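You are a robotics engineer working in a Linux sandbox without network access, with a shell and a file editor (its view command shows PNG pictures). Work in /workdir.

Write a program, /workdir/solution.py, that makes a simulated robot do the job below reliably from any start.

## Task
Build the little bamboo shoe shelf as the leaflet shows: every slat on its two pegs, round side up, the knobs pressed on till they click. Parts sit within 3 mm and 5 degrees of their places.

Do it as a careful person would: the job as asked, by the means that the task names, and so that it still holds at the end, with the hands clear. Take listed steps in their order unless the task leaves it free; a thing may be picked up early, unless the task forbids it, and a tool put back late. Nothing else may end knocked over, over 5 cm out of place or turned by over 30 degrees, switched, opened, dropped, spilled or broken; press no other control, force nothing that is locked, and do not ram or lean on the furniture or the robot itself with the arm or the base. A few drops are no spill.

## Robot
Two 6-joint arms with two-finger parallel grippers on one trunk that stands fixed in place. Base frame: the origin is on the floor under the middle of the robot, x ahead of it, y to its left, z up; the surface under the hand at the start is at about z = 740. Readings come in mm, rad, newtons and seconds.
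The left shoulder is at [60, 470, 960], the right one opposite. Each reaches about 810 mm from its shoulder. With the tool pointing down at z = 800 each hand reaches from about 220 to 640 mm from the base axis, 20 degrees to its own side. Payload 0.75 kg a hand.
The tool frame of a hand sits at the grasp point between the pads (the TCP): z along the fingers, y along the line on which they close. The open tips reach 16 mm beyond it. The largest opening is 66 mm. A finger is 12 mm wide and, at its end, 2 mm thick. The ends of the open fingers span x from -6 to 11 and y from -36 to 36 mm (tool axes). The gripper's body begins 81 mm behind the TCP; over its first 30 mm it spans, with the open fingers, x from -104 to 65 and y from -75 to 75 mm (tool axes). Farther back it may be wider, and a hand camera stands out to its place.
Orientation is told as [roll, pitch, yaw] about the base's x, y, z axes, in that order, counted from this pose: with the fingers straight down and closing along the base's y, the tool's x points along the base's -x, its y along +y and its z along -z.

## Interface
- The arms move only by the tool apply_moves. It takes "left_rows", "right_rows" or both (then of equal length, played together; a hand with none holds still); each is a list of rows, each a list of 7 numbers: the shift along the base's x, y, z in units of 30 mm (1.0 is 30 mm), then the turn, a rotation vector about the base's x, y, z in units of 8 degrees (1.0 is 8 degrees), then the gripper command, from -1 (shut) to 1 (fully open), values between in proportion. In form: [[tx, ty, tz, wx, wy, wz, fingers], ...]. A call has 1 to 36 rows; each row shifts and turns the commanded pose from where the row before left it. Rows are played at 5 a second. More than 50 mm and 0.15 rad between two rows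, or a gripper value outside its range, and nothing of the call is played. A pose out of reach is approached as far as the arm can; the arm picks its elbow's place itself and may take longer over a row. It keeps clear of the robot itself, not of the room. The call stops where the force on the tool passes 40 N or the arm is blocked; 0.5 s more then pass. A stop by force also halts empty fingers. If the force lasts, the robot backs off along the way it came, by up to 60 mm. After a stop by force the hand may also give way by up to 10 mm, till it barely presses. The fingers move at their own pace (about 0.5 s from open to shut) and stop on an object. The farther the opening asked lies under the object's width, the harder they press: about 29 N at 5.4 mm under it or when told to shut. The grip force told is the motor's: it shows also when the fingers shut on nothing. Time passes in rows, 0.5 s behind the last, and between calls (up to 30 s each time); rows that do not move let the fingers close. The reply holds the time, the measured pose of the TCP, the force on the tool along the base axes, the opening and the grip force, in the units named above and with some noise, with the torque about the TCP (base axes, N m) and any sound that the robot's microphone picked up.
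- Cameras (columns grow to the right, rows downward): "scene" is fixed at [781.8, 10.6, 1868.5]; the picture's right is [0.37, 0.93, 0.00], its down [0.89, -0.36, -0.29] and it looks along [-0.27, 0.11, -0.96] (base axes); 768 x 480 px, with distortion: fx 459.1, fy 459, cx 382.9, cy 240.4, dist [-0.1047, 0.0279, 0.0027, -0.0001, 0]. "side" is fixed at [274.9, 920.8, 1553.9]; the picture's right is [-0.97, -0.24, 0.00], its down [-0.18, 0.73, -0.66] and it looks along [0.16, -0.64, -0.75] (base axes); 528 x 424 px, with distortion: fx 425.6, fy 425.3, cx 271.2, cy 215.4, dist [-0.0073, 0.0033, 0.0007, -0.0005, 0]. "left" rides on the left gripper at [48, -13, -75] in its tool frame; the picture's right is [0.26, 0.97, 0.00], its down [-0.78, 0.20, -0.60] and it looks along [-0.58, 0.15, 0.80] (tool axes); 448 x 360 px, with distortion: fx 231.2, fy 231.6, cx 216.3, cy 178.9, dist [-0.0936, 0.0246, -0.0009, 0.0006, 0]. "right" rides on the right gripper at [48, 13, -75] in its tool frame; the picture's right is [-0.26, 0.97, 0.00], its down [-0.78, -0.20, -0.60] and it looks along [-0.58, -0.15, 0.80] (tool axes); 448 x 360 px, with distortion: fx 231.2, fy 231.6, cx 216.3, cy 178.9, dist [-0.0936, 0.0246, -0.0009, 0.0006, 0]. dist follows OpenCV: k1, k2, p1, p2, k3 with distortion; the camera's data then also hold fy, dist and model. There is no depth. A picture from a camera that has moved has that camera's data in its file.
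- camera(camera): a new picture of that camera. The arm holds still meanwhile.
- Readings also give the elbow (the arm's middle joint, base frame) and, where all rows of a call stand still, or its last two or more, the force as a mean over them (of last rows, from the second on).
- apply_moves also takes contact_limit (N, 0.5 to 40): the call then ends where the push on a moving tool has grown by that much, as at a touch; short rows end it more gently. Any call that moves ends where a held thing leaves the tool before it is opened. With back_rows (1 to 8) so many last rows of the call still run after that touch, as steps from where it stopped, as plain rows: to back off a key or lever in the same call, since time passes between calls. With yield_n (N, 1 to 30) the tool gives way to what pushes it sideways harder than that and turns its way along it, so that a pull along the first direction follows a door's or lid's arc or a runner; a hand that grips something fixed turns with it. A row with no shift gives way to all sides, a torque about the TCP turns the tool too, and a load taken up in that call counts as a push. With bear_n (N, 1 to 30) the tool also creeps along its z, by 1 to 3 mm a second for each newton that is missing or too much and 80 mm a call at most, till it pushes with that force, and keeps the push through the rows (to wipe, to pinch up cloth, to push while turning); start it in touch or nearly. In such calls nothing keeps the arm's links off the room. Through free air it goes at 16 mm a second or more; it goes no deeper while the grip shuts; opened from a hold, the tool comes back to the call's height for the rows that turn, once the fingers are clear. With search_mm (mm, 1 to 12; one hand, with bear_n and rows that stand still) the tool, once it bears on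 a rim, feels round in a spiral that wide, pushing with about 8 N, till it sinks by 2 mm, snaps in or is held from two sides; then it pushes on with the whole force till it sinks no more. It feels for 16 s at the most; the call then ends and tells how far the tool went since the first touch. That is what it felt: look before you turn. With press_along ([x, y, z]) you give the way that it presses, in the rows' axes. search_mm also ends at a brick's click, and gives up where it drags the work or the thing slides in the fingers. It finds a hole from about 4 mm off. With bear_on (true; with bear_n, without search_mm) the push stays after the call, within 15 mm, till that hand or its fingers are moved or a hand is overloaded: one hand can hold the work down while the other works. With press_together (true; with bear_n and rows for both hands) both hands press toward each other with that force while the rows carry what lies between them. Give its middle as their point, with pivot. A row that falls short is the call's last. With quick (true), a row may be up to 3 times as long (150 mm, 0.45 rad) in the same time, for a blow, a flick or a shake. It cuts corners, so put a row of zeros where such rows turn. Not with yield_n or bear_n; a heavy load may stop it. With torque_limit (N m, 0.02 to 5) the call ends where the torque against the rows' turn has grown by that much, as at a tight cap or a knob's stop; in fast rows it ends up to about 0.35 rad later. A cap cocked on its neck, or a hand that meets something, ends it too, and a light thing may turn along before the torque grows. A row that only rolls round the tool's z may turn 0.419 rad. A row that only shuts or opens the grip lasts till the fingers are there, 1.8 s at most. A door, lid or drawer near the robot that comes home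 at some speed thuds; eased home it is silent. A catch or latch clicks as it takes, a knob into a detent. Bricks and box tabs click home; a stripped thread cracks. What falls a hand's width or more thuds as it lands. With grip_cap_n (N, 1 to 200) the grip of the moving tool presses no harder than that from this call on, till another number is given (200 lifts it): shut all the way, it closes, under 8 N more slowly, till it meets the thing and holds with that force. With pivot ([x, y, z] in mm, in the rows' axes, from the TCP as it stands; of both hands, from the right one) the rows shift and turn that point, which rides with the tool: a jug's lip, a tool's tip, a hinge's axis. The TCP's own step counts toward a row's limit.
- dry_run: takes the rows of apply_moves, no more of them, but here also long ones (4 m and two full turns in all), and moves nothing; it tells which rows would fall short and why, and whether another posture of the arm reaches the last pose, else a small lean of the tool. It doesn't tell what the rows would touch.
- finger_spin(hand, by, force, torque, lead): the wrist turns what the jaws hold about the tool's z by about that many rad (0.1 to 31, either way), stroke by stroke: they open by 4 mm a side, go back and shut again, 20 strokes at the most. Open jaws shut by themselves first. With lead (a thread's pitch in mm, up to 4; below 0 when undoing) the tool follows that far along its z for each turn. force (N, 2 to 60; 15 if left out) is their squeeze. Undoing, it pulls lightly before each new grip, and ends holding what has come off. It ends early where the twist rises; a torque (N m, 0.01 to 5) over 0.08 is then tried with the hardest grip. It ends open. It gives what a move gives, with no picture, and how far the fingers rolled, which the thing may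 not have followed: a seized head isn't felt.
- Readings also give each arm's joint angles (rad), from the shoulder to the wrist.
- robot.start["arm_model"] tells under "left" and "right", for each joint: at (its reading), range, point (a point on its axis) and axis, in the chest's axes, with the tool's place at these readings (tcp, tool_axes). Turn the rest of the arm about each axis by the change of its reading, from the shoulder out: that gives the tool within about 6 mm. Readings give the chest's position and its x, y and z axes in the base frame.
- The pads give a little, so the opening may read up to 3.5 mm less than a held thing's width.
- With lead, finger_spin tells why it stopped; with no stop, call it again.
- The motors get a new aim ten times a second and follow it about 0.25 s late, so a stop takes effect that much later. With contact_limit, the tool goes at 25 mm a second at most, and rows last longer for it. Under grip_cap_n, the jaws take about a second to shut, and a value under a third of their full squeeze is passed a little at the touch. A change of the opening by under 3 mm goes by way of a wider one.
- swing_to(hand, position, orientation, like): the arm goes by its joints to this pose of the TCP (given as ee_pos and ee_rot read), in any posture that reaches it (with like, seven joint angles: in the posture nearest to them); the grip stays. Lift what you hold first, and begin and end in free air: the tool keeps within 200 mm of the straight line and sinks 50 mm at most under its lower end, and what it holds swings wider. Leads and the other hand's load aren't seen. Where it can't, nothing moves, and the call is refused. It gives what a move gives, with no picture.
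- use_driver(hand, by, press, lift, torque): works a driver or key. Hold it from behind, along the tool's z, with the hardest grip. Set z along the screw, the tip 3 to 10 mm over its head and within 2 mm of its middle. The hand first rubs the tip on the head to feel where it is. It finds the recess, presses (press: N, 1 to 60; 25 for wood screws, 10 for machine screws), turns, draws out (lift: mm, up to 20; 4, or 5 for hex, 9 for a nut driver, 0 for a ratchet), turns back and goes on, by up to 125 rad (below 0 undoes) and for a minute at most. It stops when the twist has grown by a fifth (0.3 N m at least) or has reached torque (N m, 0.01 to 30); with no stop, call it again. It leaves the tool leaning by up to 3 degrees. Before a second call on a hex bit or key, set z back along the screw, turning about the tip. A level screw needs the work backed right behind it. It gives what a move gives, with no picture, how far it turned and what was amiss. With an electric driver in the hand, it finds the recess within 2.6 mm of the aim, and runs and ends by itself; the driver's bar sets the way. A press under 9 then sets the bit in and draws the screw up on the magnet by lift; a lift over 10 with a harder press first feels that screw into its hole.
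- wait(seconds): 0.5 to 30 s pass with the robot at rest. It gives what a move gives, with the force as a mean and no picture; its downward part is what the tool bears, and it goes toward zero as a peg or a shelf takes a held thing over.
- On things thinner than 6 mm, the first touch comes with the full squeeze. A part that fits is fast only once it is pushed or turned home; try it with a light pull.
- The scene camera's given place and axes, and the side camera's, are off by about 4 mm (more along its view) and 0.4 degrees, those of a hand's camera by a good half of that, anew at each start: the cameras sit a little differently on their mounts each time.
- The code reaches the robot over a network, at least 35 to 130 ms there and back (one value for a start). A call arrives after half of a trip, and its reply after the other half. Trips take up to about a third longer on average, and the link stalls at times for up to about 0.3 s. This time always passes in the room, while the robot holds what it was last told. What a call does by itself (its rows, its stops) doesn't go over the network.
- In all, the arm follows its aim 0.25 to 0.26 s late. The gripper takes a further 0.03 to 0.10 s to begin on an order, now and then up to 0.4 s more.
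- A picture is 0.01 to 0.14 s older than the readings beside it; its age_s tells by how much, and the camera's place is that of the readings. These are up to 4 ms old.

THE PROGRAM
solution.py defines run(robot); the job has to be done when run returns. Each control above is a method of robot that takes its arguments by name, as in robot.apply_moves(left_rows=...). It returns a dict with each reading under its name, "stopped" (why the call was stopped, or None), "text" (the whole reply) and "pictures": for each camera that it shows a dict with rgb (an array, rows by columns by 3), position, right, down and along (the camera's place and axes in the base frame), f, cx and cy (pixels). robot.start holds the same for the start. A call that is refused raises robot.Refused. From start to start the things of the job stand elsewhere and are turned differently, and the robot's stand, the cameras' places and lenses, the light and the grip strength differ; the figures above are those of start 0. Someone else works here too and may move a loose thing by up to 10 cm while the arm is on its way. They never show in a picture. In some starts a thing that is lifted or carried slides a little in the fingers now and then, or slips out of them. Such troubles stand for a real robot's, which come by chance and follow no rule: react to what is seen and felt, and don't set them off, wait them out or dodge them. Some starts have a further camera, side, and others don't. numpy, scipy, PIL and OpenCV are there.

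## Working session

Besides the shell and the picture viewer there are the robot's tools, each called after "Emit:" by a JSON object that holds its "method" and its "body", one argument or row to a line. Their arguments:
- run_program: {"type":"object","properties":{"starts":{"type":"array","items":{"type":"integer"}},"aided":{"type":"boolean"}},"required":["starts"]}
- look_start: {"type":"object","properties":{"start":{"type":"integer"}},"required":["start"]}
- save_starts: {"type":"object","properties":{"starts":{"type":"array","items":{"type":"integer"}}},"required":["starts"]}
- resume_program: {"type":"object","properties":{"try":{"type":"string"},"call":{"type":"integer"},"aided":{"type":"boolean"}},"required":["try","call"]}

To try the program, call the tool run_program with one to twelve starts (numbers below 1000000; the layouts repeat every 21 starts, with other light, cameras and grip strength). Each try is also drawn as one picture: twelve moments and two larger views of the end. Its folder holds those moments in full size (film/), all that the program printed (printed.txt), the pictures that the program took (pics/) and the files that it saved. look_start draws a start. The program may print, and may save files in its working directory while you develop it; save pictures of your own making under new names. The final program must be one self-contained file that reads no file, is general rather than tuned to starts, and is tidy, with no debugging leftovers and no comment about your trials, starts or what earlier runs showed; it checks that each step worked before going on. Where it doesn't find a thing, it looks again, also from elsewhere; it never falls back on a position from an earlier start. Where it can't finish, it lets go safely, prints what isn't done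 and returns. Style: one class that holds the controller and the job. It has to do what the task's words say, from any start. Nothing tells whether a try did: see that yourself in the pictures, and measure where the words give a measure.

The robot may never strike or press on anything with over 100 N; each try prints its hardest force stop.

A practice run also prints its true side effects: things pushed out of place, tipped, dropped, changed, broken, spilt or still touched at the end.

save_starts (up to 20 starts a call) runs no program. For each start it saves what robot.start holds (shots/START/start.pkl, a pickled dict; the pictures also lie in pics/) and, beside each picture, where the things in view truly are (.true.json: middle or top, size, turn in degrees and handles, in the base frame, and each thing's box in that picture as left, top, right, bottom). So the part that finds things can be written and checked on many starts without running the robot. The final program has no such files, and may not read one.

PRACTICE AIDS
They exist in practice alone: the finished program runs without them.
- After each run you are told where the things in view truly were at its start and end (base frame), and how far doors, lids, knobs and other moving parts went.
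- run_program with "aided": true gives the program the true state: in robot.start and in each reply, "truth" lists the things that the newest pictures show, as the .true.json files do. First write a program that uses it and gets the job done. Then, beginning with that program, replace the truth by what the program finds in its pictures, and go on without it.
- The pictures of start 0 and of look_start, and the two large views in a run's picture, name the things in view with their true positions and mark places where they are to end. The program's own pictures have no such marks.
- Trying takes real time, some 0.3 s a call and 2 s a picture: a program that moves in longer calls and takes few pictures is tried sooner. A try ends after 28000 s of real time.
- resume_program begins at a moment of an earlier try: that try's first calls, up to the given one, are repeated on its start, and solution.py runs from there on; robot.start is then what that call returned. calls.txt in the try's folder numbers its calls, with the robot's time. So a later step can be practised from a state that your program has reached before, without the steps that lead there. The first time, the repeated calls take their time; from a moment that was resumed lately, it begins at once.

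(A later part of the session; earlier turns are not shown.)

Emit:
{"method": "run_program", "body": {
  "starts": [69,70,71,72,73,74,75,76,77,78,79,87]
}}

```text
start 69: the program ran to its end; ended at 1567 s after 737 calls; force stops 0; side effects: none; picture: runs/024_start69/film.png
truly, at the start (base frame, mm): shelf frame middle [446.0, 82.0, 763.0], turned -91.0 degrees; bamboo slat middle [360.0, 289.0, 744.0], turned -90.0 degrees; bamboo slat middle [664.0, -330.0, 744.0], turned -161.0 degrees; bamboo slat middle [356.0, 347.0, 744.0], turned -86.0 degrees; bamboo slat middle [347.0, -166.0, 744.0], turned -59.0 degrees; bamboo slat middle [351.0, 398.0, 744.0], turned -95.0 degrees; bamboo slat middle [249.0, 31.0, 744.0], turned 5.0 degrees; bamboo slat middle [366.0, 488.0, 744.0], turned -107.0 degrees; bamboo slat middle [363.0, -277.0, 744.0], turned -86.0 degrees; bamboo slat middle [341.0, 555.0, 744.0], turned -90.0 degrees; bamboo slat middle [324.0, -334.0, 744.0], turned -95.0 degrees; top rail middle [309.0, 100.0, 755.0], turned -93.0 degrees; top rail middle [586.0, 81.0, 755.0], turned -94.0 degrees; bamboo post middle [575.0, 456.0, 829.0], turned -113.0 degrees; bamboo post middle [553.0, 404.0, 829.0], turned -113.0 degrees; bamboo post middle [531.0, 353.0, 829.0], turned -113.0 degrees
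truly, at the end (base frame, mm): shelf frame middle [445.0, 83.0, 763.0], turned -91.0 degrees; bamboo slat middle [446.0, 133.0, 780.0], turned -91.0 degrees; bamboo slat middle [444.0, 34.0, 910.0], turned -90.0 degrees; bamboo slat middle [445.0, 134.0, 910.0], turned -91.0 degrees; bamboo slat middle [443.0, -16.0, 780.0], turned -91.0 degrees; bamboo slat middle [445.0, 185.0, 910.0], turned -91.0 degrees; bamboo slat middle [444.0, 34.0, 780.0], turned -91.0 degrees; bamboo slat middle [445.0, 84.0, 910.0], turned 89.0 degrees; bamboo slat middle [444.0, 84.0, 780.0], turned 89.0 degrees; bamboo slat middle [446.0, 182.0, 780.0], turned -91.0 degrees; bamboo slat middle [445.0, -17.0, 910.0], turned 89.0 degrees; top rail middle [377.0, 85.0, 901.0], turned -91.0 degrees; top rail middle [513.0, 83.0, 901.0], turned -90.0 degrees; bamboo post middle [378.0, 229.0, 840.0], turned -90.0 degrees; bamboo post middle [514.0, 228.0, 840.0], turned -90.0 degrees; bamboo post middle [376.0, -61.0, 840.0], turned -150.0 degrees
Setback: the left arm stopped: stopped in row 8 (left hand): the held thing left the tool; the commanded pose is now the measured one
Setback: the left arm stopped: stopped in row 8 (left hand): the held thing left the tool; the commanded pose is now the measured one
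The shelf is built.
seated [5, 4, 2, 4, 5] calls 737

start 70: the program ran to its end; ended at 1250 s after 592 calls; force stops 0; side effects: none; picture: runs/024_start70/film.png
truly, at the start (base frame, mm): shelf frame middle [455.0, 133.0, 763.0], turned -91.0 degrees; bamboo slat middle [384.0, 343.0, 744.0], turned -90.0 degrees; bamboo slat middle [433.0, -63.0, 744.0], turned -93.0 degrees; bamboo slat middle [371.0, 406.0, 744.0], turned -87.0 degrees; bamboo slat middle [321.0, -125.0, 744.0], turned -96.0 degrees; bamboo slat middle [243.0, 461.0, 744.0], turned -1.0 degrees; bamboo slat middle [574.0, -197.0, 744.0], turned -40.0 degrees; bamboo slat middle [365.0, 456.0, 744.0], turned -93.0 degrees; bamboo slat middle [397.0, -202.0, 744.0], turned -88.0 degrees; bamboo slat middle [386.0, 533.0, 744.0], turned -95.0 degrees; bamboo slat middle [369.0, -264.0, 744.0], turned -86.0 degrees; top rail middle [289.0, 134.0, 755.0], turned -82.0 degrees; top rail middle [590.0, 130.0, 755.0], turned -92.0 degrees; bamboo post middle [537.0, 545.0, 829.0], turned -84.0 degrees; bamboo post middle [542.0, 490.0, 829.0], turned -84.0 degrees; bamboo post middle [548.0, 434.0, 829.0], turned -84.0 degrees
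truly, at the end (base frame, mm): shelf frame middle [455.0, 133.0, 763.0], turned -91.0 degrees; bamboo slat middle [455.0, 133.0, 780.0], turned -91.0 degrees; bamboo slat middle [456.0, 233.0, 780.0], turned -91.0 degrees; bamboo slat middle [454.0, 83.0, 780.0], turned -91.0 degrees; bamboo slat middle [456.0, 184.0, 910.0], turned -90.0 degrees; bamboo slat middle [457.0, 234.0, 910.0], turned 90.0 degrees; bamboo slat middle [455.0, 33.0, 780.0], turned -90.0 degrees; bamboo slat middle [457.0, 183.0, 780.0], turned -91.0 degrees; bamboo slat middle [455.0, 33.0, 910.0], turned -90.0 degrees; bamboo slat middle [456.0, 134.0, 910.0], turned 90.0 degrees; bamboo slat middle [455.0, 84.0, 910.0], turned -90.0 degrees; top rail middle [387.0, 134.0, 901.0], turned -91.0 degrees; top rail middle [524.0, 133.0, 901.0], turned -91.0 degrees; bamboo post middle [389.0, 278.0, 840.0], turned -91.0 degrees; bamboo post middle [525.0, 278.0, 840.0], turned -90.0 degrees; bamboo post middle [386.0, -11.0, 840.0], turned -180.0 degrees
Setback: a slat isn't where it was
The shelf is built.
seated [5, 4, 2, 4, 5] calls 592

start 71: the program ran to its end; ended at 1289 s after 599 calls; force stops 0; side effects: none; picture: runs/024_start71/film.png
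truly, at the start (base frame, mm): shelf frame middle [431.0, 72.0, 763.0], turned -89.0 degrees; bamboo slat middle [354.0, 290.0, 744.0], turned -84.0 degrees; bamboo slat middle [361.0, -119.0, 744.0], turned -90.0 degrees; bamboo slat middle [385.0, 344.0, 744.0], turned -92.0 degrees; bamboo slat middle [341.0, -172.0, 744.0], turned -91.0 degrees; bamboo slat middle [362.0, 393.0, 744.0], turned -87.0 degrees; bamboo slat middle [329.0, -258.0, 744.0], turned -94.0 degrees; bamboo slat middle [357.0, 448.0, 744.0], turned -90.0 degrees; bamboo slat middle [506.0, -356.0, 744.0], turned -4.0 degrees; bamboo slat middle [332.0, 507.0, 744.0], turned 86.0 degrees; bamboo slat middle [348.0, -330.0, 744.0], turned -78.0 degrees; top rail middle [275.0, 77.0, 755.0], turned -95.0 degrees; top rail middle [583.0, 85.0, 755.0], turned -90.0 degrees; bamboo post middle [578.0, 460.0, 829.0], turned -107.0 degrees; bamboo post middle [562.0, 407.0, 829.0], turned -107.0 degrees; bamboo post middle [546.0, 353.0, 829.0], turned -107.0 degrees
truly, at the end (base frame, mm): shelf frame middle [431.0, 71.0, 763.0], turned -89.0 degrees; bamboo slat middle [430.0, 121.0, 780.0], turned -89.0 degrees; bamboo slat middle [432.0, 22.0, 780.0], turned -89.0 degrees; bamboo slat middle [430.0, 120.0, 910.0], turned -89.0 degrees; bamboo slat middle [433.0, -29.0, 910.0], turned -89.0 degrees; bamboo slat middle [429.0, 170.0, 910.0], turned -89.0 degrees; bamboo slat middle [432.0, 21.0, 910.0], turned 91.0 degrees; bamboo slat middle [428.0, 171.0, 780.0], turned -89.0 degrees; bamboo slat middle [431.0, 72.0, 780.0], turned -89.0 degrees; bamboo slat middle [431.0, 71.0, 910.0], turned -89.0 degrees; bamboo slat middle [433.0, -29.0, 780.0], turned -89.0 degrees; top rail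 middle [363.0, 70.0, 901.0], turned -89.0 degrees; top rail middle [499.0, 72.0, 901.0], turned -89.0 degrees; bamboo post middle [360.0, 214.0, 840.0], turned -90.0 degrees; bamboo post middle [496.0, 218.0, 840.0], turned -89.0 degrees; bamboo post middle [366.0, -75.0, 840.0], turned -150.0 degrees
The shelf is built.
seated [5, 4, 2, 4, 5] calls 599

start 72: the program ran to its end; ended at 1250 s after 624 calls; force stops 0; side effects: none; picture: runs/024_start72/film.png
truly, at the start (base frame, mm): shelf frame middle [430.0, 188.0, 763.0], turned -92.0 degrees; bamboo slat middle [360.0, 390.0, 744.0], turned -87.0 degrees; bamboo slat middle [400.0, -12.0, 744.0], turned -89.0 degrees; bamboo slat middle [354.0, 442.0, 744.0], turned -84.0 degrees; bamboo slat middle [373.0, -66.0, 744.0], turned -90.0 degrees; bamboo slat middle [723.0, 489.0, 744.0], turned -12.0 degrees; bamboo slat middle [325.0, -134.0, 744.0], turned -93.0 degrees; bamboo slat middle [335.0, 555.0, 744.0], turned -90.0 degrees; bamboo slat middle [343.0, -190.0, 744.0], turned -92.0 degrees; bamboo slat middle [350.0, 614.0, 744.0], turned -101.0 degrees; bamboo slat middle [371.0, -252.0, 744.0], turned -87.0 degrees; top rail middle [283.0, 172.0, 755.0], turned -90.0 degrees; top rail middle [595.0, 219.0, 755.0], turned -87.0 degrees; bamboo post middle [498.0, 593.0, 829.0], turned -87.0 degrees; bamboo post middle [501.0, 537.0, 829.0], turned -87.0 degrees; bamboo post middle [504.0, 481.0, 829.0], turned -87.0 degrees
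truly, at the end (base frame, mm): shelf frame middle [430.0, 187.0, 763.0], turned -92.0 degrees; bamboo slat middle [427.0, 137.0, 780.0], turned -93.0 degrees; bamboo slat middle [432.0, 237.0, 780.0], turned -92.0 degrees; bamboo slat middle [427.0, 137.0, 910.0], turned -92.0 degrees; bamboo slat middle [434.0, 287.0, 910.0], turned -92.0 degrees; bamboo slat middle [433.0, 287.0, 780.0], turned 88.0 degrees; bamboo slat middle [430.0, 187.0, 910.0], turned -92.0 degrees; bamboo slat middle [425.0, 87.0, 910.0], turned -93.0 degrees; bamboo slat middle [431.0, 237.0, 910.0], turned 88.0 degrees; bamboo slat middle [429.0, 187.0, 780.0], turned -93.0 degrees; bamboo slat middle [425.0, 88.0, 780.0], turned 88.0 degrees; top rail middle [498.0, 184.0, 901.0], turned 87.0 degrees; top rail middle [362.0, 189.0, 901.0], turned -92.0 degrees; bamboo post middle [368.0, 335.0, 840.0], turned -92.0 degrees; bamboo post middle [504.0, 329.0, 840.0], turned -94.0 degrees; bamboo post middle [356.0, 45.0, 840.0], turned -33.0 degrees
The shelf is built.
seated [5, 4, 2, 4, 5] calls 624

start 73: the program ran to its end; ended at 2079 s after 808 calls; force stops 0; side effects: br slat5 on the floor; picture: runs/024_start73/film.png
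truly, at the start (base frame, mm): shelf frame middle [443.0, 140.0, 763.0], turned -93.0 degrees; bamboo slat middle [402.0, 340.0, 744.0], turned -91.0 degrees; bamboo slat middle [513.0, -74.0, 744.0], turned 89.0 degrees; bamboo slat middle [400.0, 399.0, 744.0], turned -93.0 degrees; bamboo slat middle [455.0, -117.0, 744.0], turned -90.0 degrees; bamboo slat middle [411.0, 452.0, 744.0], turned -95.0 degrees; bamboo slat middle [418.0, -169.0, 744.0], turned -92.0 degrees; bamboo slat middle [407.0, 498.0, 744.0], turned -90.0 degrees; bamboo slat middle [425.0, -228.0, 744.0], turned -94.0 degrees; bamboo slat middle [397.0, 584.0, 744.0], turned -84.0 degrees; bamboo slat middle [384.0, -294.0, 744.0], turned -101.0 degrees; top rail middle [288.0, 47.0, 755.0], turned 91.0 degrees; top rail middle [624.0, 138.0, 755.0], turned -91.0 degrees; bamboo post middle [611.0, 520.0, 829.0], turned -111.0 degrees; bamboo post middle [591.0, 467.0, 829.0], turned -111.0 degrees; bamboo post middle [571.0, 415.0, 829.0], turned -111.0 degrees
truly, at the end (base frame, mm): shelf frame middle [440.0, 138.0, 763.0], turned -94.0 degrees; bamboo slat middle [440.0, 138.0, 780.0], turned -94.0 degrees; bamboo slat middle [434.0, 39.0, 780.0], turned 86.0 degrees; bamboo slat middle [437.0, 88.0, 780.0], turned -94.0 degrees; bamboo slat middle [455.0, -117.0, 744.0], turned -90.0 degrees; bamboo slat middle [447.0, 238.0, 910.0], turned -94.0 degrees; bamboo slat middle [304.0, 598.0, 4.0], turned 83.0 degrees; bamboo slat middle [447.0, 238.0, 780.0], turned -94.0 degrees; bamboo slat middle [286.0, -232.0, 744.0], turned -180.0 degrees; bamboo slat middle [444.0, 188.0, 780.0], turned -94.0 degrees; bamboo slat middle [426.0, -68.0, 744.0], turned -90.0 degrees; top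 rail middle [372.0, 143.0, 901.0], turned 86.0 degrees; top rail middle [508.0, 133.0, 901.0], turned -94.0 degrees; bamboo post middle [381.0, 288.0, 840.0], turned -92.0 degrees; bamboo post middle [517.0, 278.0, 840.0], turned -96.0 degrees; bamboo post middle [363.0, -2.0, 840.0], turned -171.0 degrees
Setback: the left arm stopped: stopped in row 9 (left hand): the held thing left the tool; the commanded pose is now the measured one
Setback: the fingers missed a slat
Setback: a slat isn't where it was
Setback: a slat isn't where it was
Setback: a slat isn't where it was
Setback: a slat isn't where it was
Setback: a slat isn't where it was
Setback: a slat isn't where it was
Setback: the fingers missed a slat
Setback: a slat isn't where it was
Setback: a slat isn't where it was
Setback: a slat isn't where it was
Setback: a slat isn't where it was
Setback: the fingers missed a slat
Setback: a slat isn't where it was
Setback: a slat isn't where it was
Setback: a slat isn't where it was
Setback: a slat isn't where it was
Setback: a slat isn't where it was
Setback: a slat isn't where it was
Setback: the fingers missed a slat
Setback: a slat isn't where it was
Setback: a slat isn't where it was
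Setback: a slat isn't where it was
Not done: 4 of the 5 upper slats.
seated [5, 4, 2, 4, 1] calls 808

start 74: the program ran to its end; ended at 1287 s after 610 calls; force stops 0; side effects: none; picture: runs/024_start74/film.png
truly, at the start (base frame, mm): shelf frame middle [424.0, 96.0, 763.0], turned -91.0 degrees; bamboo slat middle [605.0, 348.0, 744.0], turned 177.0 degrees; bamboo slat middle [374.0, -110.0, 744.0], turned -89.0 degrees; bamboo slat middle [383.0, 340.0, 744.0], turned -94.0 degrees; bamboo slat middle [379.0, -169.0, 744.0], turned -96.0 degrees; bamboo slat middle [330.0, 403.0, 744.0], turned -90.0 degrees; bamboo slat middle [378.0, -232.0, 744.0], turned -87.0 degrees; bamboo slat middle [363.0, 453.0, 744.0], turned -90.0 degrees; bamboo slat middle [363.0, -278.0, 744.0], turned -90.0 degrees; bamboo slat middle [340.0, 534.0, 744.0], turned -96.0 degrees; bamboo slat middle [362.0, -346.0, 744.0], turned 92.0 degrees; top rail middle [286.0, 121.0, 755.0], turned -89.0 degrees; top rail middle [568.0, 63.0, 755.0], turned -90.0 degrees; bamboo post middle [526.0, 483.0, 829.0], turned -90.0 degrees; bamboo post middle [525.0, 427.0, 829.0], turned -90.0 degrees; bamboo post middle [525.0, 371.0, 829.0], turned -90.0 degrees
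truly, at the end (base frame, mm): shelf frame middle [424.0, 96.0, 763.0], turned -91.0 degrees; bamboo slat middle [423.0, 96.0, 910.0], turned -90.0 degrees; bamboo slat middle [424.0, 196.0, 780.0], turned -90.0 degrees; bamboo slat middle [424.0, 147.0, 780.0], turned -91.0 degrees; bamboo slat middle [424.0, -4.0, 780.0], turned -90.0 degrees; bamboo slat middle [424.0, 146.0, 910.0], turned -91.0 degrees; bamboo slat middle [422.0, 46.0, 910.0], turned -90.0 degrees; bamboo slat middle [424.0, 196.0, 910.0], turned -91.0 degrees; bamboo slat middle [424.0, 47.0, 780.0], turned -91.0 degrees; bamboo slat middle [424.0, 96.0, 780.0], turned -90.0 degrees; bamboo slat middle [423.0, -3.0, 910.0], turned -90.0 degrees; top rail middle [491.0, 95.0, 901.0], turned -90.0 degrees; top rail middle [355.0, 96.0, 901.0], turned -90.0 degrees; bamboo post middle [357.0, 242.0, 840.0], turned -91.0 degrees; bamboo post middle [493.0, 241.0, 840.0], turned -79.0 degrees; bamboo post middle [354.0, -48.0, 840.0], turned -151.0 degrees
Setback: the left arm can't reach
The shelf is built.
seated [5, 4, 2, 4, 5] calls 610

start 75: the program ran to its end; ended at 1415 s after 670 calls; force stops 0; side effects: none; picture: runs/024_start75/film.png
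truly, at the start (base frame, mm): shelf frame middle [477.0, 133.0, 763.0], turned -90.0 degrees; bamboo slat middle [366.0, 332.0, 744.0], turned -86.0 degrees; bamboo slat middle [388.0, -75.0, 744.0], turned -91.0 degrees; bamboo slat middle [381.0, 394.0, 744.0], turned -93.0 degrees; bamboo slat middle [367.0, -129.0, 744.0], turned -93.0 degrees; bamboo slat middle [418.0, 444.0, 744.0], turned -88.0 degrees; bamboo slat middle [440.0, -185.0, 744.0], turned -93.0 degrees; bamboo slat middle [399.0, 505.0, 744.0], turned -86.0 degrees; bamboo slat middle [426.0, -236.0, 744.0], turned -95.0 degrees; bamboo slat middle [384.0, 586.0, 744.0], turned -84.0 degrees; bamboo slat middle [384.0, -300.0, 744.0], turned -80.0 degrees; top rail middle [347.0, 135.0, 755.0], turned -90.0 degrees; top rail middle [613.0, 129.0, 755.0], turned -91.0 degrees; bamboo post middle [597.0, 508.0, 829.0], turned -75.0 degrees; bamboo post middle [611.0, 454.0, 829.0], turned -75.0 degrees; bamboo post middle [626.0, 400.0, 829.0], turned -75.0 degrees
truly, at the end (base frame, mm): shelf frame middle [478.0, 133.0, 763.0], turned -90.0 degrees; bamboo slat middle [477.0, 132.0, 910.0], turned -91.0 degrees; bamboo slat middle [477.0, 83.0, 780.0], turned -91.0 degrees; bamboo slat middle [478.0, 184.0, 780.0], turned -90.0 degrees; bamboo slat middle [367.0, -145.0, 744.0], turned -126.0 degrees; bamboo slat middle [478.0, 233.0, 780.0], turned -91.0 degrees; bamboo slat middle [476.0, 33.0, 780.0], turned -90.0 degrees; bamboo slat middle [478.0, 182.0, 910.0], turned -90.0 degrees; bamboo slat middle [477.0, 33.0, 910.0], turned -90.0 degrees; bamboo slat middle [477.0, 133.0, 780.0], turned -91.0 degrees; bamboo slat middle [478.0, 233.0, 910.0], turned -91.0 degrees; top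 rail middle [545.0, 132.0, 901.0], turned -90.0 degrees; top rail middle [410.0, 134.0, 901.0], turned -90.0 degrees; bamboo post middle [411.0, 278.0, 840.0], turned -92.0 degrees; bamboo post middle [547.0, 278.0, 840.0], turned -91.0 degrees; bamboo post middle [409.0, -12.0, 840.0], turned -136.0 degrees
Setback: the right arm stopped: stopped in row 7 (right hand): the held thing left the tool; the commanded pose is now the measured one
Setback: the left arm stopped: stopped in row 9 (left hand): the held thing left the tool; the commanded pose is now the measured one
Setback: the left arm can't reach
Setback: the left arm can't reach
Setback: the left arm can't reach
Setback: the left arm can't reach
Setback: the left arm can't reach
Setback: the left arm can't reach
Setback: the left arm can't reach
Setback: the left arm can't reach
Setback: the left arm can't reach
Setback: the left arm can't reach
Setback: the left arm can't reach
Setback: the left arm can't reach
Setback: the left arm can't reach
Setback: the left arm can't reach
Setback: the left arm can't reach
Setback: the left arm can't reach
Setback: the left arm can't reach
Setback: the left arm can't reach
Setback: the left arm can't reach
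Setback: the left arm can't reach
Setback: the left arm can't reach
Setback: the left arm can't reach
Not done: 1 of the 5 upper slats.
seated [5, 4, 2, 4, 4] calls 670

start 76: the program ran to its end; ended at 1222 s after 608 calls; force stops 0; side effects: none; picture: runs/024_start76/film.png
truly, at the start (base frame, mm): shelf frame middle [499.0, 135.0, 763.0], turned -91.0 degrees; bamboo slat middle [403.0, 348.0, 744.0], turned -86.0 degrees; bamboo slat middle [417.0, -116.0, 744.0], turned -97.0 degrees; bamboo slat middle [404.0, 601.0, 744.0], turned 82.0 degrees; bamboo slat middle [541.0, -206.0, 744.0], turned 177.0 degrees; bamboo slat middle [409.0, 429.0, 744.0], turned -82.0 degrees; bamboo slat middle [425.0, -170.0, 744.0], turned -88.0 degrees; bamboo slat middle [395.0, 527.0, 744.0], turned -106.0 degrees; bamboo slat middle [415.0, -226.0, 744.0], turned -96.0 degrees; bamboo slat middle [628.0, 400.0, 744.0], turned 167.0 degrees; bamboo slat middle [403.0, -281.0, 744.0], turned -86.0 degrees; top rail middle [342.0, 150.0, 755.0], turned -90.0 degrees; top rail middle [658.0, 133.0, 755.0], turned -88.0 degrees; bamboo post middle [546.0, 529.0, 829.0], turned -89.0 degrees; bamboo post middle [547.0, 473.0, 829.0], turned -89.0 degrees; bamboo post middle [548.0, 417.0, 829.0], turned -89.0 degrees
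truly, at the end (base frame, mm): shelf frame middle [499.0, 136.0, 763.0], turned -91.0 degrees; bamboo slat middle [500.0, 185.0, 780.0], turned -91.0 degrees; bamboo slat middle [499.0, 86.0, 911.0], turned -91.0 degrees; bamboo slat middle [499.0, 136.0, 911.0], turned -91.0 degrees; bamboo slat middle [498.0, 86.0, 780.0], turned 90.0 degrees; bamboo slat middle [499.0, 136.0, 780.0], turned -91.0 degrees; bamboo slat middle [499.0, 36.0, 780.0], turned -91.0 degrees; bamboo slat middle [500.0, 236.0, 780.0], turned -91.0 degrees; bamboo slat middle [498.0, 36.0, 911.0], turned -90.0 degrees; bamboo slat middle [500.0, 186.0, 911.0], turned 90.0 degrees; bamboo slat middle [500.0, 236.0, 911.0], turned -91.0 degrees; top rail middle [431.0, 137.0, 901.0], turned -91.0 degrees; top rail middle [567.0, 135.0, 901.0], turned -91.0 degrees; bamboo post middle [433.0, 281.0, 840.0], turned -91.0 degrees; bamboo post middle [569.0, 280.0, 840.0], turned 15.0 degrees; bamboo post middle [430.0, -8.0, 840.0], turned -151.0 degrees
The shelf is built.
seated [5, 4, 2, 4, 5] calls 608

start 77: the program ran to its end; ended at 1380 s after 644 calls; force stops 0; side effects: none; picture: runs/024_start77/film.png
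truly, at the start (base frame, mm): shelf frame middle [440.0, 85.0, 763.0], turned -90.0 degrees; bamboo slat middle [363.0, 298.0, 744.0], turned -90.0 degrees; bamboo slat middle [361.0, -119.0, 744.0], turned -90.0 degrees; bamboo slat middle [364.0, 356.0, 744.0], turned -95.0 degrees; bamboo slat middle [373.0, -163.0, 744.0], turned 93.0 degrees; bamboo slat middle [378.0, 426.0, 744.0], turned 73.0 degrees; bamboo slat middle [420.0, -213.0, 744.0], turned -87.0 degrees; bamboo slat middle [601.0, 397.0, 744.0], turned -3.0 degrees; bamboo slat middle [386.0, -272.0, 744.0], turned -89.0 degrees; bamboo slat middle [329.0, 530.0, 744.0], turned -111.0 degrees; bamboo slat middle [439.0, -338.0, 744.0], turned -76.0 degrees; top rail middle [297.0, 79.0, 755.0], turned -92.0 degrees; top rail middle [595.0, 67.0, 755.0], turned -86.0 degrees; bamboo post middle [528.0, 468.0, 829.0], turned -94.0 degrees; bamboo post middle [524.0, 412.0, 829.0], turned -94.0 degrees; bamboo post middle [520.0, 356.0, 829.0], turned -94.0 degrees
truly, at the end (base frame, mm): shelf frame middle [440.0, 84.0, 763.0], turned -90.0 degrees; bamboo slat middle [439.0, 134.0, 780.0], turned -90.0 degrees; bamboo slat middle [440.0, -15.0, 780.0], turned -89.0 degrees; bamboo slat middle [440.0, 84.0, 910.0], turned -90.0 degrees; bamboo slat middle [440.0, 35.0, 780.0], turned -90.0 degrees; bamboo slat middle [439.0, 134.0, 910.0], turned 90.0 degrees; bamboo slat middle [440.0, 84.0, 780.0], turned -89.0 degrees; bamboo slat middle [439.0, 184.0, 910.0], turned -91.0 degrees; bamboo slat middle [439.0, -17.0, 910.0], turned 90.0 degrees; bamboo slat middle [439.0, 185.0, 780.0], turned -90.0 degrees; bamboo slat middle [440.0, 34.0, 910.0], turned 90.0 degrees; top rail middle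 [371.0, 84.0, 901.0], turned -90.0 degrees; top rail middle [507.0, 83.0, 901.0], turned -90.0 degrees; bamboo post middle [371.0, 229.0, 840.0], turned -90.0 degrees; bamboo post middle [508.0, 229.0, 840.0], turned -90.0 degrees; bamboo post middle [372.0, -61.0, 840.0], turned -150.0 degrees
The shelf is built.
seated [5, 4, 2, 4, 5] calls 644

start 78: the program ran to its end; ended at 1441 s after 667 calls; force stops 0; side effects: none; picture: runs/024_start78/film.png
truly, at the start (base frame, mm): shelf frame middle [477.0, -61.0, 763.0], turned -89.0 degrees; bamboo slat middle [417.0, 131.0, 744.0], turned -89.0 degrees; bamboo slat middle [396.0, -277.0, 744.0], turned -94.0 degrees; bamboo slat middle [435.0, 188.0, 744.0], turned 98.0 degrees; bamboo slat middle [412.0, -322.0, 744.0], turned -90.0 degrees; bamboo slat middle [372.0, 246.0, 744.0], turned -91.0 degrees; bamboo slat middle [411.0, -376.0, 744.0], turned -94.0 degrees; bamboo slat middle [370.0, 290.0, 744.0], turned -93.0 degrees; bamboo slat middle [435.0, -427.0, 744.0], turned -88.0 degrees; bamboo slat middle [393.0, 367.0, 744.0], turned -106.0 degrees; bamboo slat middle [440.0, -493.0, 744.0], turned -77.0 degrees; top rail middle [347.0, -65.0, 755.0], turned -90.0 degrees; top rail middle [640.0, -140.0, 755.0], turned -91.0 degrees; bamboo post middle [649.0, 347.0, 829.0], turned -90.0 degrees; bamboo post middle [649.0, 291.0, 829.0], turned -90.0 degrees; bamboo post middle [650.0, 235.0, 829.0], turned -90.0 degrees
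truly, at the end (base frame, mm): shelf frame middle [477.0, -62.0, 763.0], turned -89.0 degrees; bamboo slat middle [477.0, -62.0, 780.0], turned -89.0 degrees; bamboo slat middle [478.0, -61.0, 911.0], turned 90.0 degrees; bamboo slat middle [475.0, -11.0, 911.0], turned 91.0 degrees; bamboo slat middle [477.0, -112.0, 780.0], turned -89.0 degrees; bamboo slat middle [475.0, -11.0, 780.0], turned 91.0 degrees; bamboo slat middle [479.0, -111.0, 911.0], turned -89.0 degrees; bamboo slat middle [474.0, 38.0, 780.0], turned -89.0 degrees; bamboo slat middle [479.0, -161.0, 780.0], turned -88.0 degrees; bamboo slat middle [475.0, 40.0, 911.0], turned 91.0 degrees; bamboo slat middle [480.0, -161.0, 911.0], turned -89.0 degrees; top rail middle [409.0, -62.0, 901.0], turned 91.0 degrees; top rail middle [545.0, -60.0, 901.0], turned -89.0 degrees; bamboo post middle [406.0, 82.0, 840.0], turned -89.0 degrees; bamboo post middle [541.0, 85.0, 840.0], turned -119.0 degrees; bamboo post middle [412.0, -207.0, 840.0], turned -134.0 degrees
Setback: a slat has slipped out
The shelf is built.
seated [5, 4, 2, 4, 5] calls 667

start 79: the program ran to its end; ended at 1290 s after 618 calls; force stops 0; side effects: none; picture: runs/024_start79/film.png
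truly, at the start (base frame, mm): shelf frame middle [443.0, 132.0, 763.0], turned -93.0 degrees; bamboo slat middle [353.0, 347.0, 744.0], turned -93.0 degrees; bamboo slat middle [361.0, -69.0, 744.0], turned -90.0 degrees; bamboo slat middle [372.0, 409.0, 744.0], turned -88.0 degrees; bamboo slat middle [370.0, -147.0, 744.0], turned -90.0 degrees; bamboo slat middle [363.0, 482.0, 744.0], turned 112.0 degrees; bamboo slat middle [604.0, -127.0, 744.0], turned 84.0 degrees; bamboo slat middle [604.0, 447.0, 744.0], turned 6.0 degrees; bamboo slat middle [393.0, -194.0, 744.0], turned -95.0 degrees; bamboo slat middle [362.0, 593.0, 744.0], turned -97.0 degrees; bamboo slat middle [329.0, -268.0, 744.0], turned -91.0 degrees; top rail middle [284.0, 142.0, 755.0], turned -85.0 degrees; top rail middle [618.0, 126.0, 755.0], turned -89.0 degrees; bamboo post middle [532.0, 526.0, 829.0], turned -96.0 degrees; bamboo post middle [526.0, 471.0, 829.0], turned -96.0 degrees; bamboo post middle [520.0, 415.0, 829.0], turned -96.0 degrees
truly, at the end (base frame, mm): shelf frame middle [443.0, 132.0, 763.0], turned -93.0 degrees; bamboo slat middle [444.0, 132.0, 910.0], turned -93.0 degrees; bamboo slat middle [449.0, 232.0, 780.0], turned -93.0 degrees; bamboo slat middle [446.0, 181.0, 780.0], turned -93.0 degrees; bamboo slat middle [440.0, 82.0, 910.0], turned -93.0 degrees; bamboo slat middle [440.0, 82.0, 780.0], turned 87.0 degrees; bamboo slat middle [437.0, 32.0, 780.0], turned 86.0 degrees; bamboo slat middle [446.0, 181.0, 910.0], turned 87.0 degrees; bamboo slat middle [438.0, 32.0, 910.0], turned -93.0 degrees; bamboo slat middle [442.0, 132.0, 780.0], turned -93.0 degrees; bamboo slat middle [449.0, 231.0, 910.0], turned -93.0 degrees; top rail middle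 [375.0, 135.0, 901.0], turned -93.0 degrees; top rail middle [512.0, 128.0, 901.0], turned -93.0 degrees; bamboo post middle [384.0, 280.0, 840.0], turned -93.0 degrees; bamboo post middle [520.0, 273.0, 840.0], turned -93.0 degrees; bamboo post middle [368.0, -9.0, 840.0], turned -153.0 degrees
Setback: a slat isn't where it was
The shelf is built.
seated [5, 4, 2, 4, 5] calls 618

start 87: the program ran to its end; ended at 1224 s after 592 calls; force stops 0; side effects: none; picture: runs/024_start87/film.png
truly, at the start (base frame, mm): shelf frame middle [458.0, 24.0, 763.0], turned -90.0 degrees; bamboo slat middle [343.0, 229.0, 744.0], turned -85.0 degrees; bamboo slat middle [329.0, -175.0, 744.0], turned -88.0 degrees; bamboo slat middle [359.0, 280.0, 744.0], turned -86.0 degrees; bamboo slat middle [376.0, -231.0, 744.0], turned -85.0 degrees; bamboo slat middle [357.0, 347.0, 744.0], turned -92.0 degrees; bamboo slat middle [381.0, -399.0, 744.0], turned 96.0 degrees; bamboo slat middle [362.0, 407.0, 744.0], turned -91.0 degrees; bamboo slat middle [324.0, -313.0, 744.0], turned -94.0 degrees; bamboo slat middle [372.0, 495.0, 744.0], turned -99.0 degrees; bamboo slat middle [585.0, -451.0, 744.0], turned 11.0 degrees; top rail middle [281.0, 29.0, 755.0], turned -95.0 degrees; top rail middle [583.0, 35.0, 755.0], turned -90.0 degrees; bamboo post middle [528.0, 424.0, 829.0], turned -99.0 degrees; bamboo post middle [518.0, 368.0, 829.0], turned -99.0 degrees; bamboo post middle [509.0, 313.0, 829.0], turned -99.0 degrees
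truly, at the end (base frame, mm): shelf frame middle [458.0, 24.0, 763.0], turned -90.0 degrees; bamboo slat middle [457.0, 73.0, 910.0], turned -91.0 degrees; bamboo slat middle [457.0, -27.0, 780.0], turned -90.0 degrees; bamboo slat middle [457.0, 23.0, 910.0], turned 89.0 degrees; bamboo slat middle [458.0, -77.0, 780.0], turned -90.0 degrees; bamboo slat middle [457.0, 73.0, 780.0], turned -90.0 degrees; bamboo slat middle [458.0, -27.0, 910.0], turned -90.0 degrees; bamboo slat middle [457.0, 123.0, 780.0], turned -90.0 degrees; bamboo slat middle [458.0, -77.0, 910.0], turned 90.0 degrees; bamboo slat middle [457.0, 123.0, 910.0], turned 89.0 degrees; bamboo slat middle [458.0, 24.0, 780.0], turned 90.0 degrees; top rail middle [525.0, 23.0, 901.0], turned -90.0 degrees; top rail middle [389.0, 24.0, 901.0], turned -90.0 degrees; bamboo post middle [389.0, 169.0, 840.0], turned -91.0 degrees; bamboo post middle [525.0, 168.0, 840.0], turned -151.0 degrees; bamboo post middle [390.0, -122.0, 840.0], turned -179.0 degrees
The shelf is built.
seated [5, 4, 2, 4, 5] calls 592
```

```bash
cd /workdir && ls && wc -l src/*.py solution.py && grep -E 'PICK|PUT|TROUBLE|SURVEY|!!|Setback|Not done' runs/024_start75/dev.txt | cut -c1-200 | tail -70
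```

```text
__pycache__
ba0.py
ba1.py
core.py
dv.py
e.py
full.py
hold.py
k1.pkl
k2.pkl
k3.pkl
lg.sh
lib0.py
m30.py
m89.py
main.py
maindev.py
mk.sh
mont.py
o1.txt
o2.txt
ov.py
pics
q1.pkl
q2.pkl
rs.sh
runs
shots
sim.py
sm.py
solution.py
src
src_bak1
src_bak2
src_bak3
src_bak4
src_bak5
src_bak6
src_bak7
start0
sub.py
t1.py
t10.py
t100.py
t101.py
t11.py
t12.py
t13.py
t14.py
t15.py
t16.py
t17.py
t18.py
t19.py
t2.py
t20.py
t21.py
t22.py
t23.py
t24.py
t25.py
t26.py
t27.py
t3.py
t30.py
t30b.py
t31.py
t32.py
t33.py
t34.py
t35.py
t36.py
t37.py
t38.py
t39.py
t4.py
t40.py
t41.py
t42.py
t43.py
t44.py
t45.py
t46.py
t47.py
t48.py
t49.py
t5.py
t50.py
t51.py
t52.py
t53.py
t54.py
t55.py
t56.py
t57.py
t58.py
t59.py
t6.pkl
t6.py
t60.py
t61.py
t62.py
t63.py
t64.py
t65.py
t66.py
t67.py
t68.py
t69.py
t7.py
t70.py
t71.py
t72.py
t73.py
t74.py
t75.py
t76.py
t77.py
t78.py
t79.py
t8.py
t80.py
t81.py
t82.py
t83.py
t84.py
t85.py
t86.py
t87.py
t88.py
t89.py
t9.py
t90.py
t91.py
t92.py
t93.py
t94.py
t95.py
t96.py
t97.py
t98.py
t99.py
v
vis.py
   320 src/a_geometry.py
   244 src/b_vision.py
   359 src/c_state.py
    98 src/d_motion.py
   151 src/e_survey.py
   276 src/f_plan.py
   472 src/g_job.py
    13 src/x1.py
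     2 src/x2.py
    15 src/x3.py
    10 src/x4.py
    12 src/x5.py
    16 src/x6.py
   132 src/z_dev.py
  2054 solution.py
  4174 total
PUT c614 slat39 frame[0 -100 166] cost 1.5
PICK c633 slat36 at [368 -128 740] left cost 7.2 tcp [-36 0 20] tilt 33 skew -32 rough 1 aside 0.0 t2133
  !! 644 {'stopped': 'stopped in row 9 (left hand): the held thing left the tool; the commanded pose is now the measured one', 'stopped in row 9 (left hand)': 'the held thing left the tool; the comman
TROUBLE 644 the left arm stopped: stopped in row 9 (left hand): the held thing left the tool; the commanded pose is now the measured one
SURVEY 649 [('slat36', '[369 -144 740 -36 0]')]
PICK c649 slat36 at [369 -144 740] left cost 4.1 tcp [-51 0 20] tilt 33 skew 0 rough 0 aside 0.0 t2202
TROUBLE 649 the left arm can't reach
SURVEY 650 []
PICK c650 slat36 at [369 -144 740] left cost 7.3 tcp [-23 0 19] tilt 40 skew 0 rough 0 aside 0.0 t2206
TROUBLE 650 the left arm can't reach
SURVEY 651 []
PICK c651 slat36 at [369 -144 740] left cost 6.3 tcp [55 0 17] tilt -24 skew 0 rough 0 aside 0.0 t2209
TROUBLE 651 the left arm can't reach
SURVEY 652 []
PICK c652 slat36 at [369 -144 740] left cost 10.1 tcp [-38 0 19] tilt 40 skew 0 rough 0 aside 0.0 t2212
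TROUBLE 652 the left arm can't reach
SURVEY 653 []
PICK c653 slat36 at [369 -144 740] left cost 7.9 tcp [-48 0 20] tilt 24 skew 0 rough 0 aside 0.0 t2214
TROUBLE 653 the left arm can't reach
SURVEY 654 []
PICK c654 slat36 at [369 -144 740] left cost 7.2 tcp [-36 0 20] tilt 33 skew 0 rough 0 aside 0.0 t2217
TROUBLE 654 the left arm can't reach
SURVEY 655 []
PICK c655 slat36 at [369 -144 740] left cost 3.9 tcp [-51 0 20] tilt 33 skew 0 rough 0 aside 0.0 t2220
TROUBLE 655 the left arm can't reach
SURVEY 656 []
PICK c656 slat36 at [369 -144 740] left cost 7.6 tcp [-38 0 19] tilt 40 skew 0 rough 0 aside 0.0 t2223
TROUBLE 656 the left arm can't reach
SURVEY 657 []
PICK c657 slat36 at [369 -144 740] left cost 10.5 tcp [-23 0 19] tilt 40 skew 0 rough 0 aside 0.0 t2225
TROUBLE 657 the left arm can't reach
SURVEY 658 []
PICK c658 slat36 at [369 -144 740] left cost 7.6 tcp [-23 0 19] tilt 40 skew 0 rough 0 aside 0.0 t2228
TROUBLE 658 the left arm can't reach
SURVEY 659 []
PICK c659 slat36 at [369 -144 740] left cost 9.4 tcp [13 0 15] tilt -36 skew 0 rough 0 aside 0.0 t2231
TROUBLE 659 the left arm can't reach
SURVEY 660 []
PICK c660 slat36 at [369 -144 740] left cost 8.6 tcp [-48 0 20] tilt 24 skew 0 rough 0 aside 0.0 t2233
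TROUBLE 660 the left arm can't reach
SURVEY 661 []
PICK c661 slat36 at [369 -144 740] left cost 10.3 tcp [-48 0 20] tilt 24 skew 0 rough 0 aside 0.0 t2236
TROUBLE 661 the left arm can't reach
SURVEY 662 []
PICK c662 slat36 at [369 -144 740] left cost 4.9 tcp [-38 0 19] tilt 40 skew 0 rough 0 aside 0.0 t2239
TROUBLE 662 the left arm can't reach
SURVEY 663 []
PICK c663 slat36 at [369 -144 740] left cost 8.9 tcp [-38 0 19] tilt 40 skew 0 rough 0 aside 0.0 t2242
TROUBLE 663 the left arm can't reach
SURVEY 664 []
PICK c664 slat36 at [369 -144 740] left cost 10.5 tcp [-53 0 19] tilt 40 skew 0 rough 0 aside 0.0 t2244
TROUBLE 664 the left arm can't reach
SURVEY 665 []
PICK c665 slat36 at [369 -144 740] left cost 10.0 tcp [55 0 17] tilt -24 skew 0 rough 0 aside 0.0 t2247
TROUBLE 665 the left arm can't reach
SURVEY 666 []
PICK c666 slat36 at [369 -144 740] left cost 10.9 tcp [55 0 17] tilt -24 skew 0 rough 0 aside 0.0 t2250
TROUBLE 666 the left arm can't reach
SURVEY 667 []
PICK c667 slat36 at [369 -144 740] left cost 3.2 tcp [-51 0 20] tilt 33 skew 0 rough 0 aside 0.0 t2253
TROUBLE 667 the left arm can't reach
SURVEY 668 []
PICK c668 slat36 at [369 -144 740] left cost 7.6 tcp [-51 0 20] tilt 33 skew 0 rough 0 aside 0.0 t2257
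TROUBLE 668 the left arm can't reach
SURVEY 669 []
PICK c669 slat36 at [369 -144 740] left cost 9.7 tcp [-36 0 20] tilt 33 skew 0 rough 0 aside 0.0 t2260
TROUBLE 669 the left arm can't reach
SURVEY 670 []
PICK c670 slat36 at [369 -144 740] left cost 7.7 tcp [-51 0 20] tilt 33 skew 0 rough 0 aside 0.0 t2263
TROUBLE 670 the left arm can't reach
```

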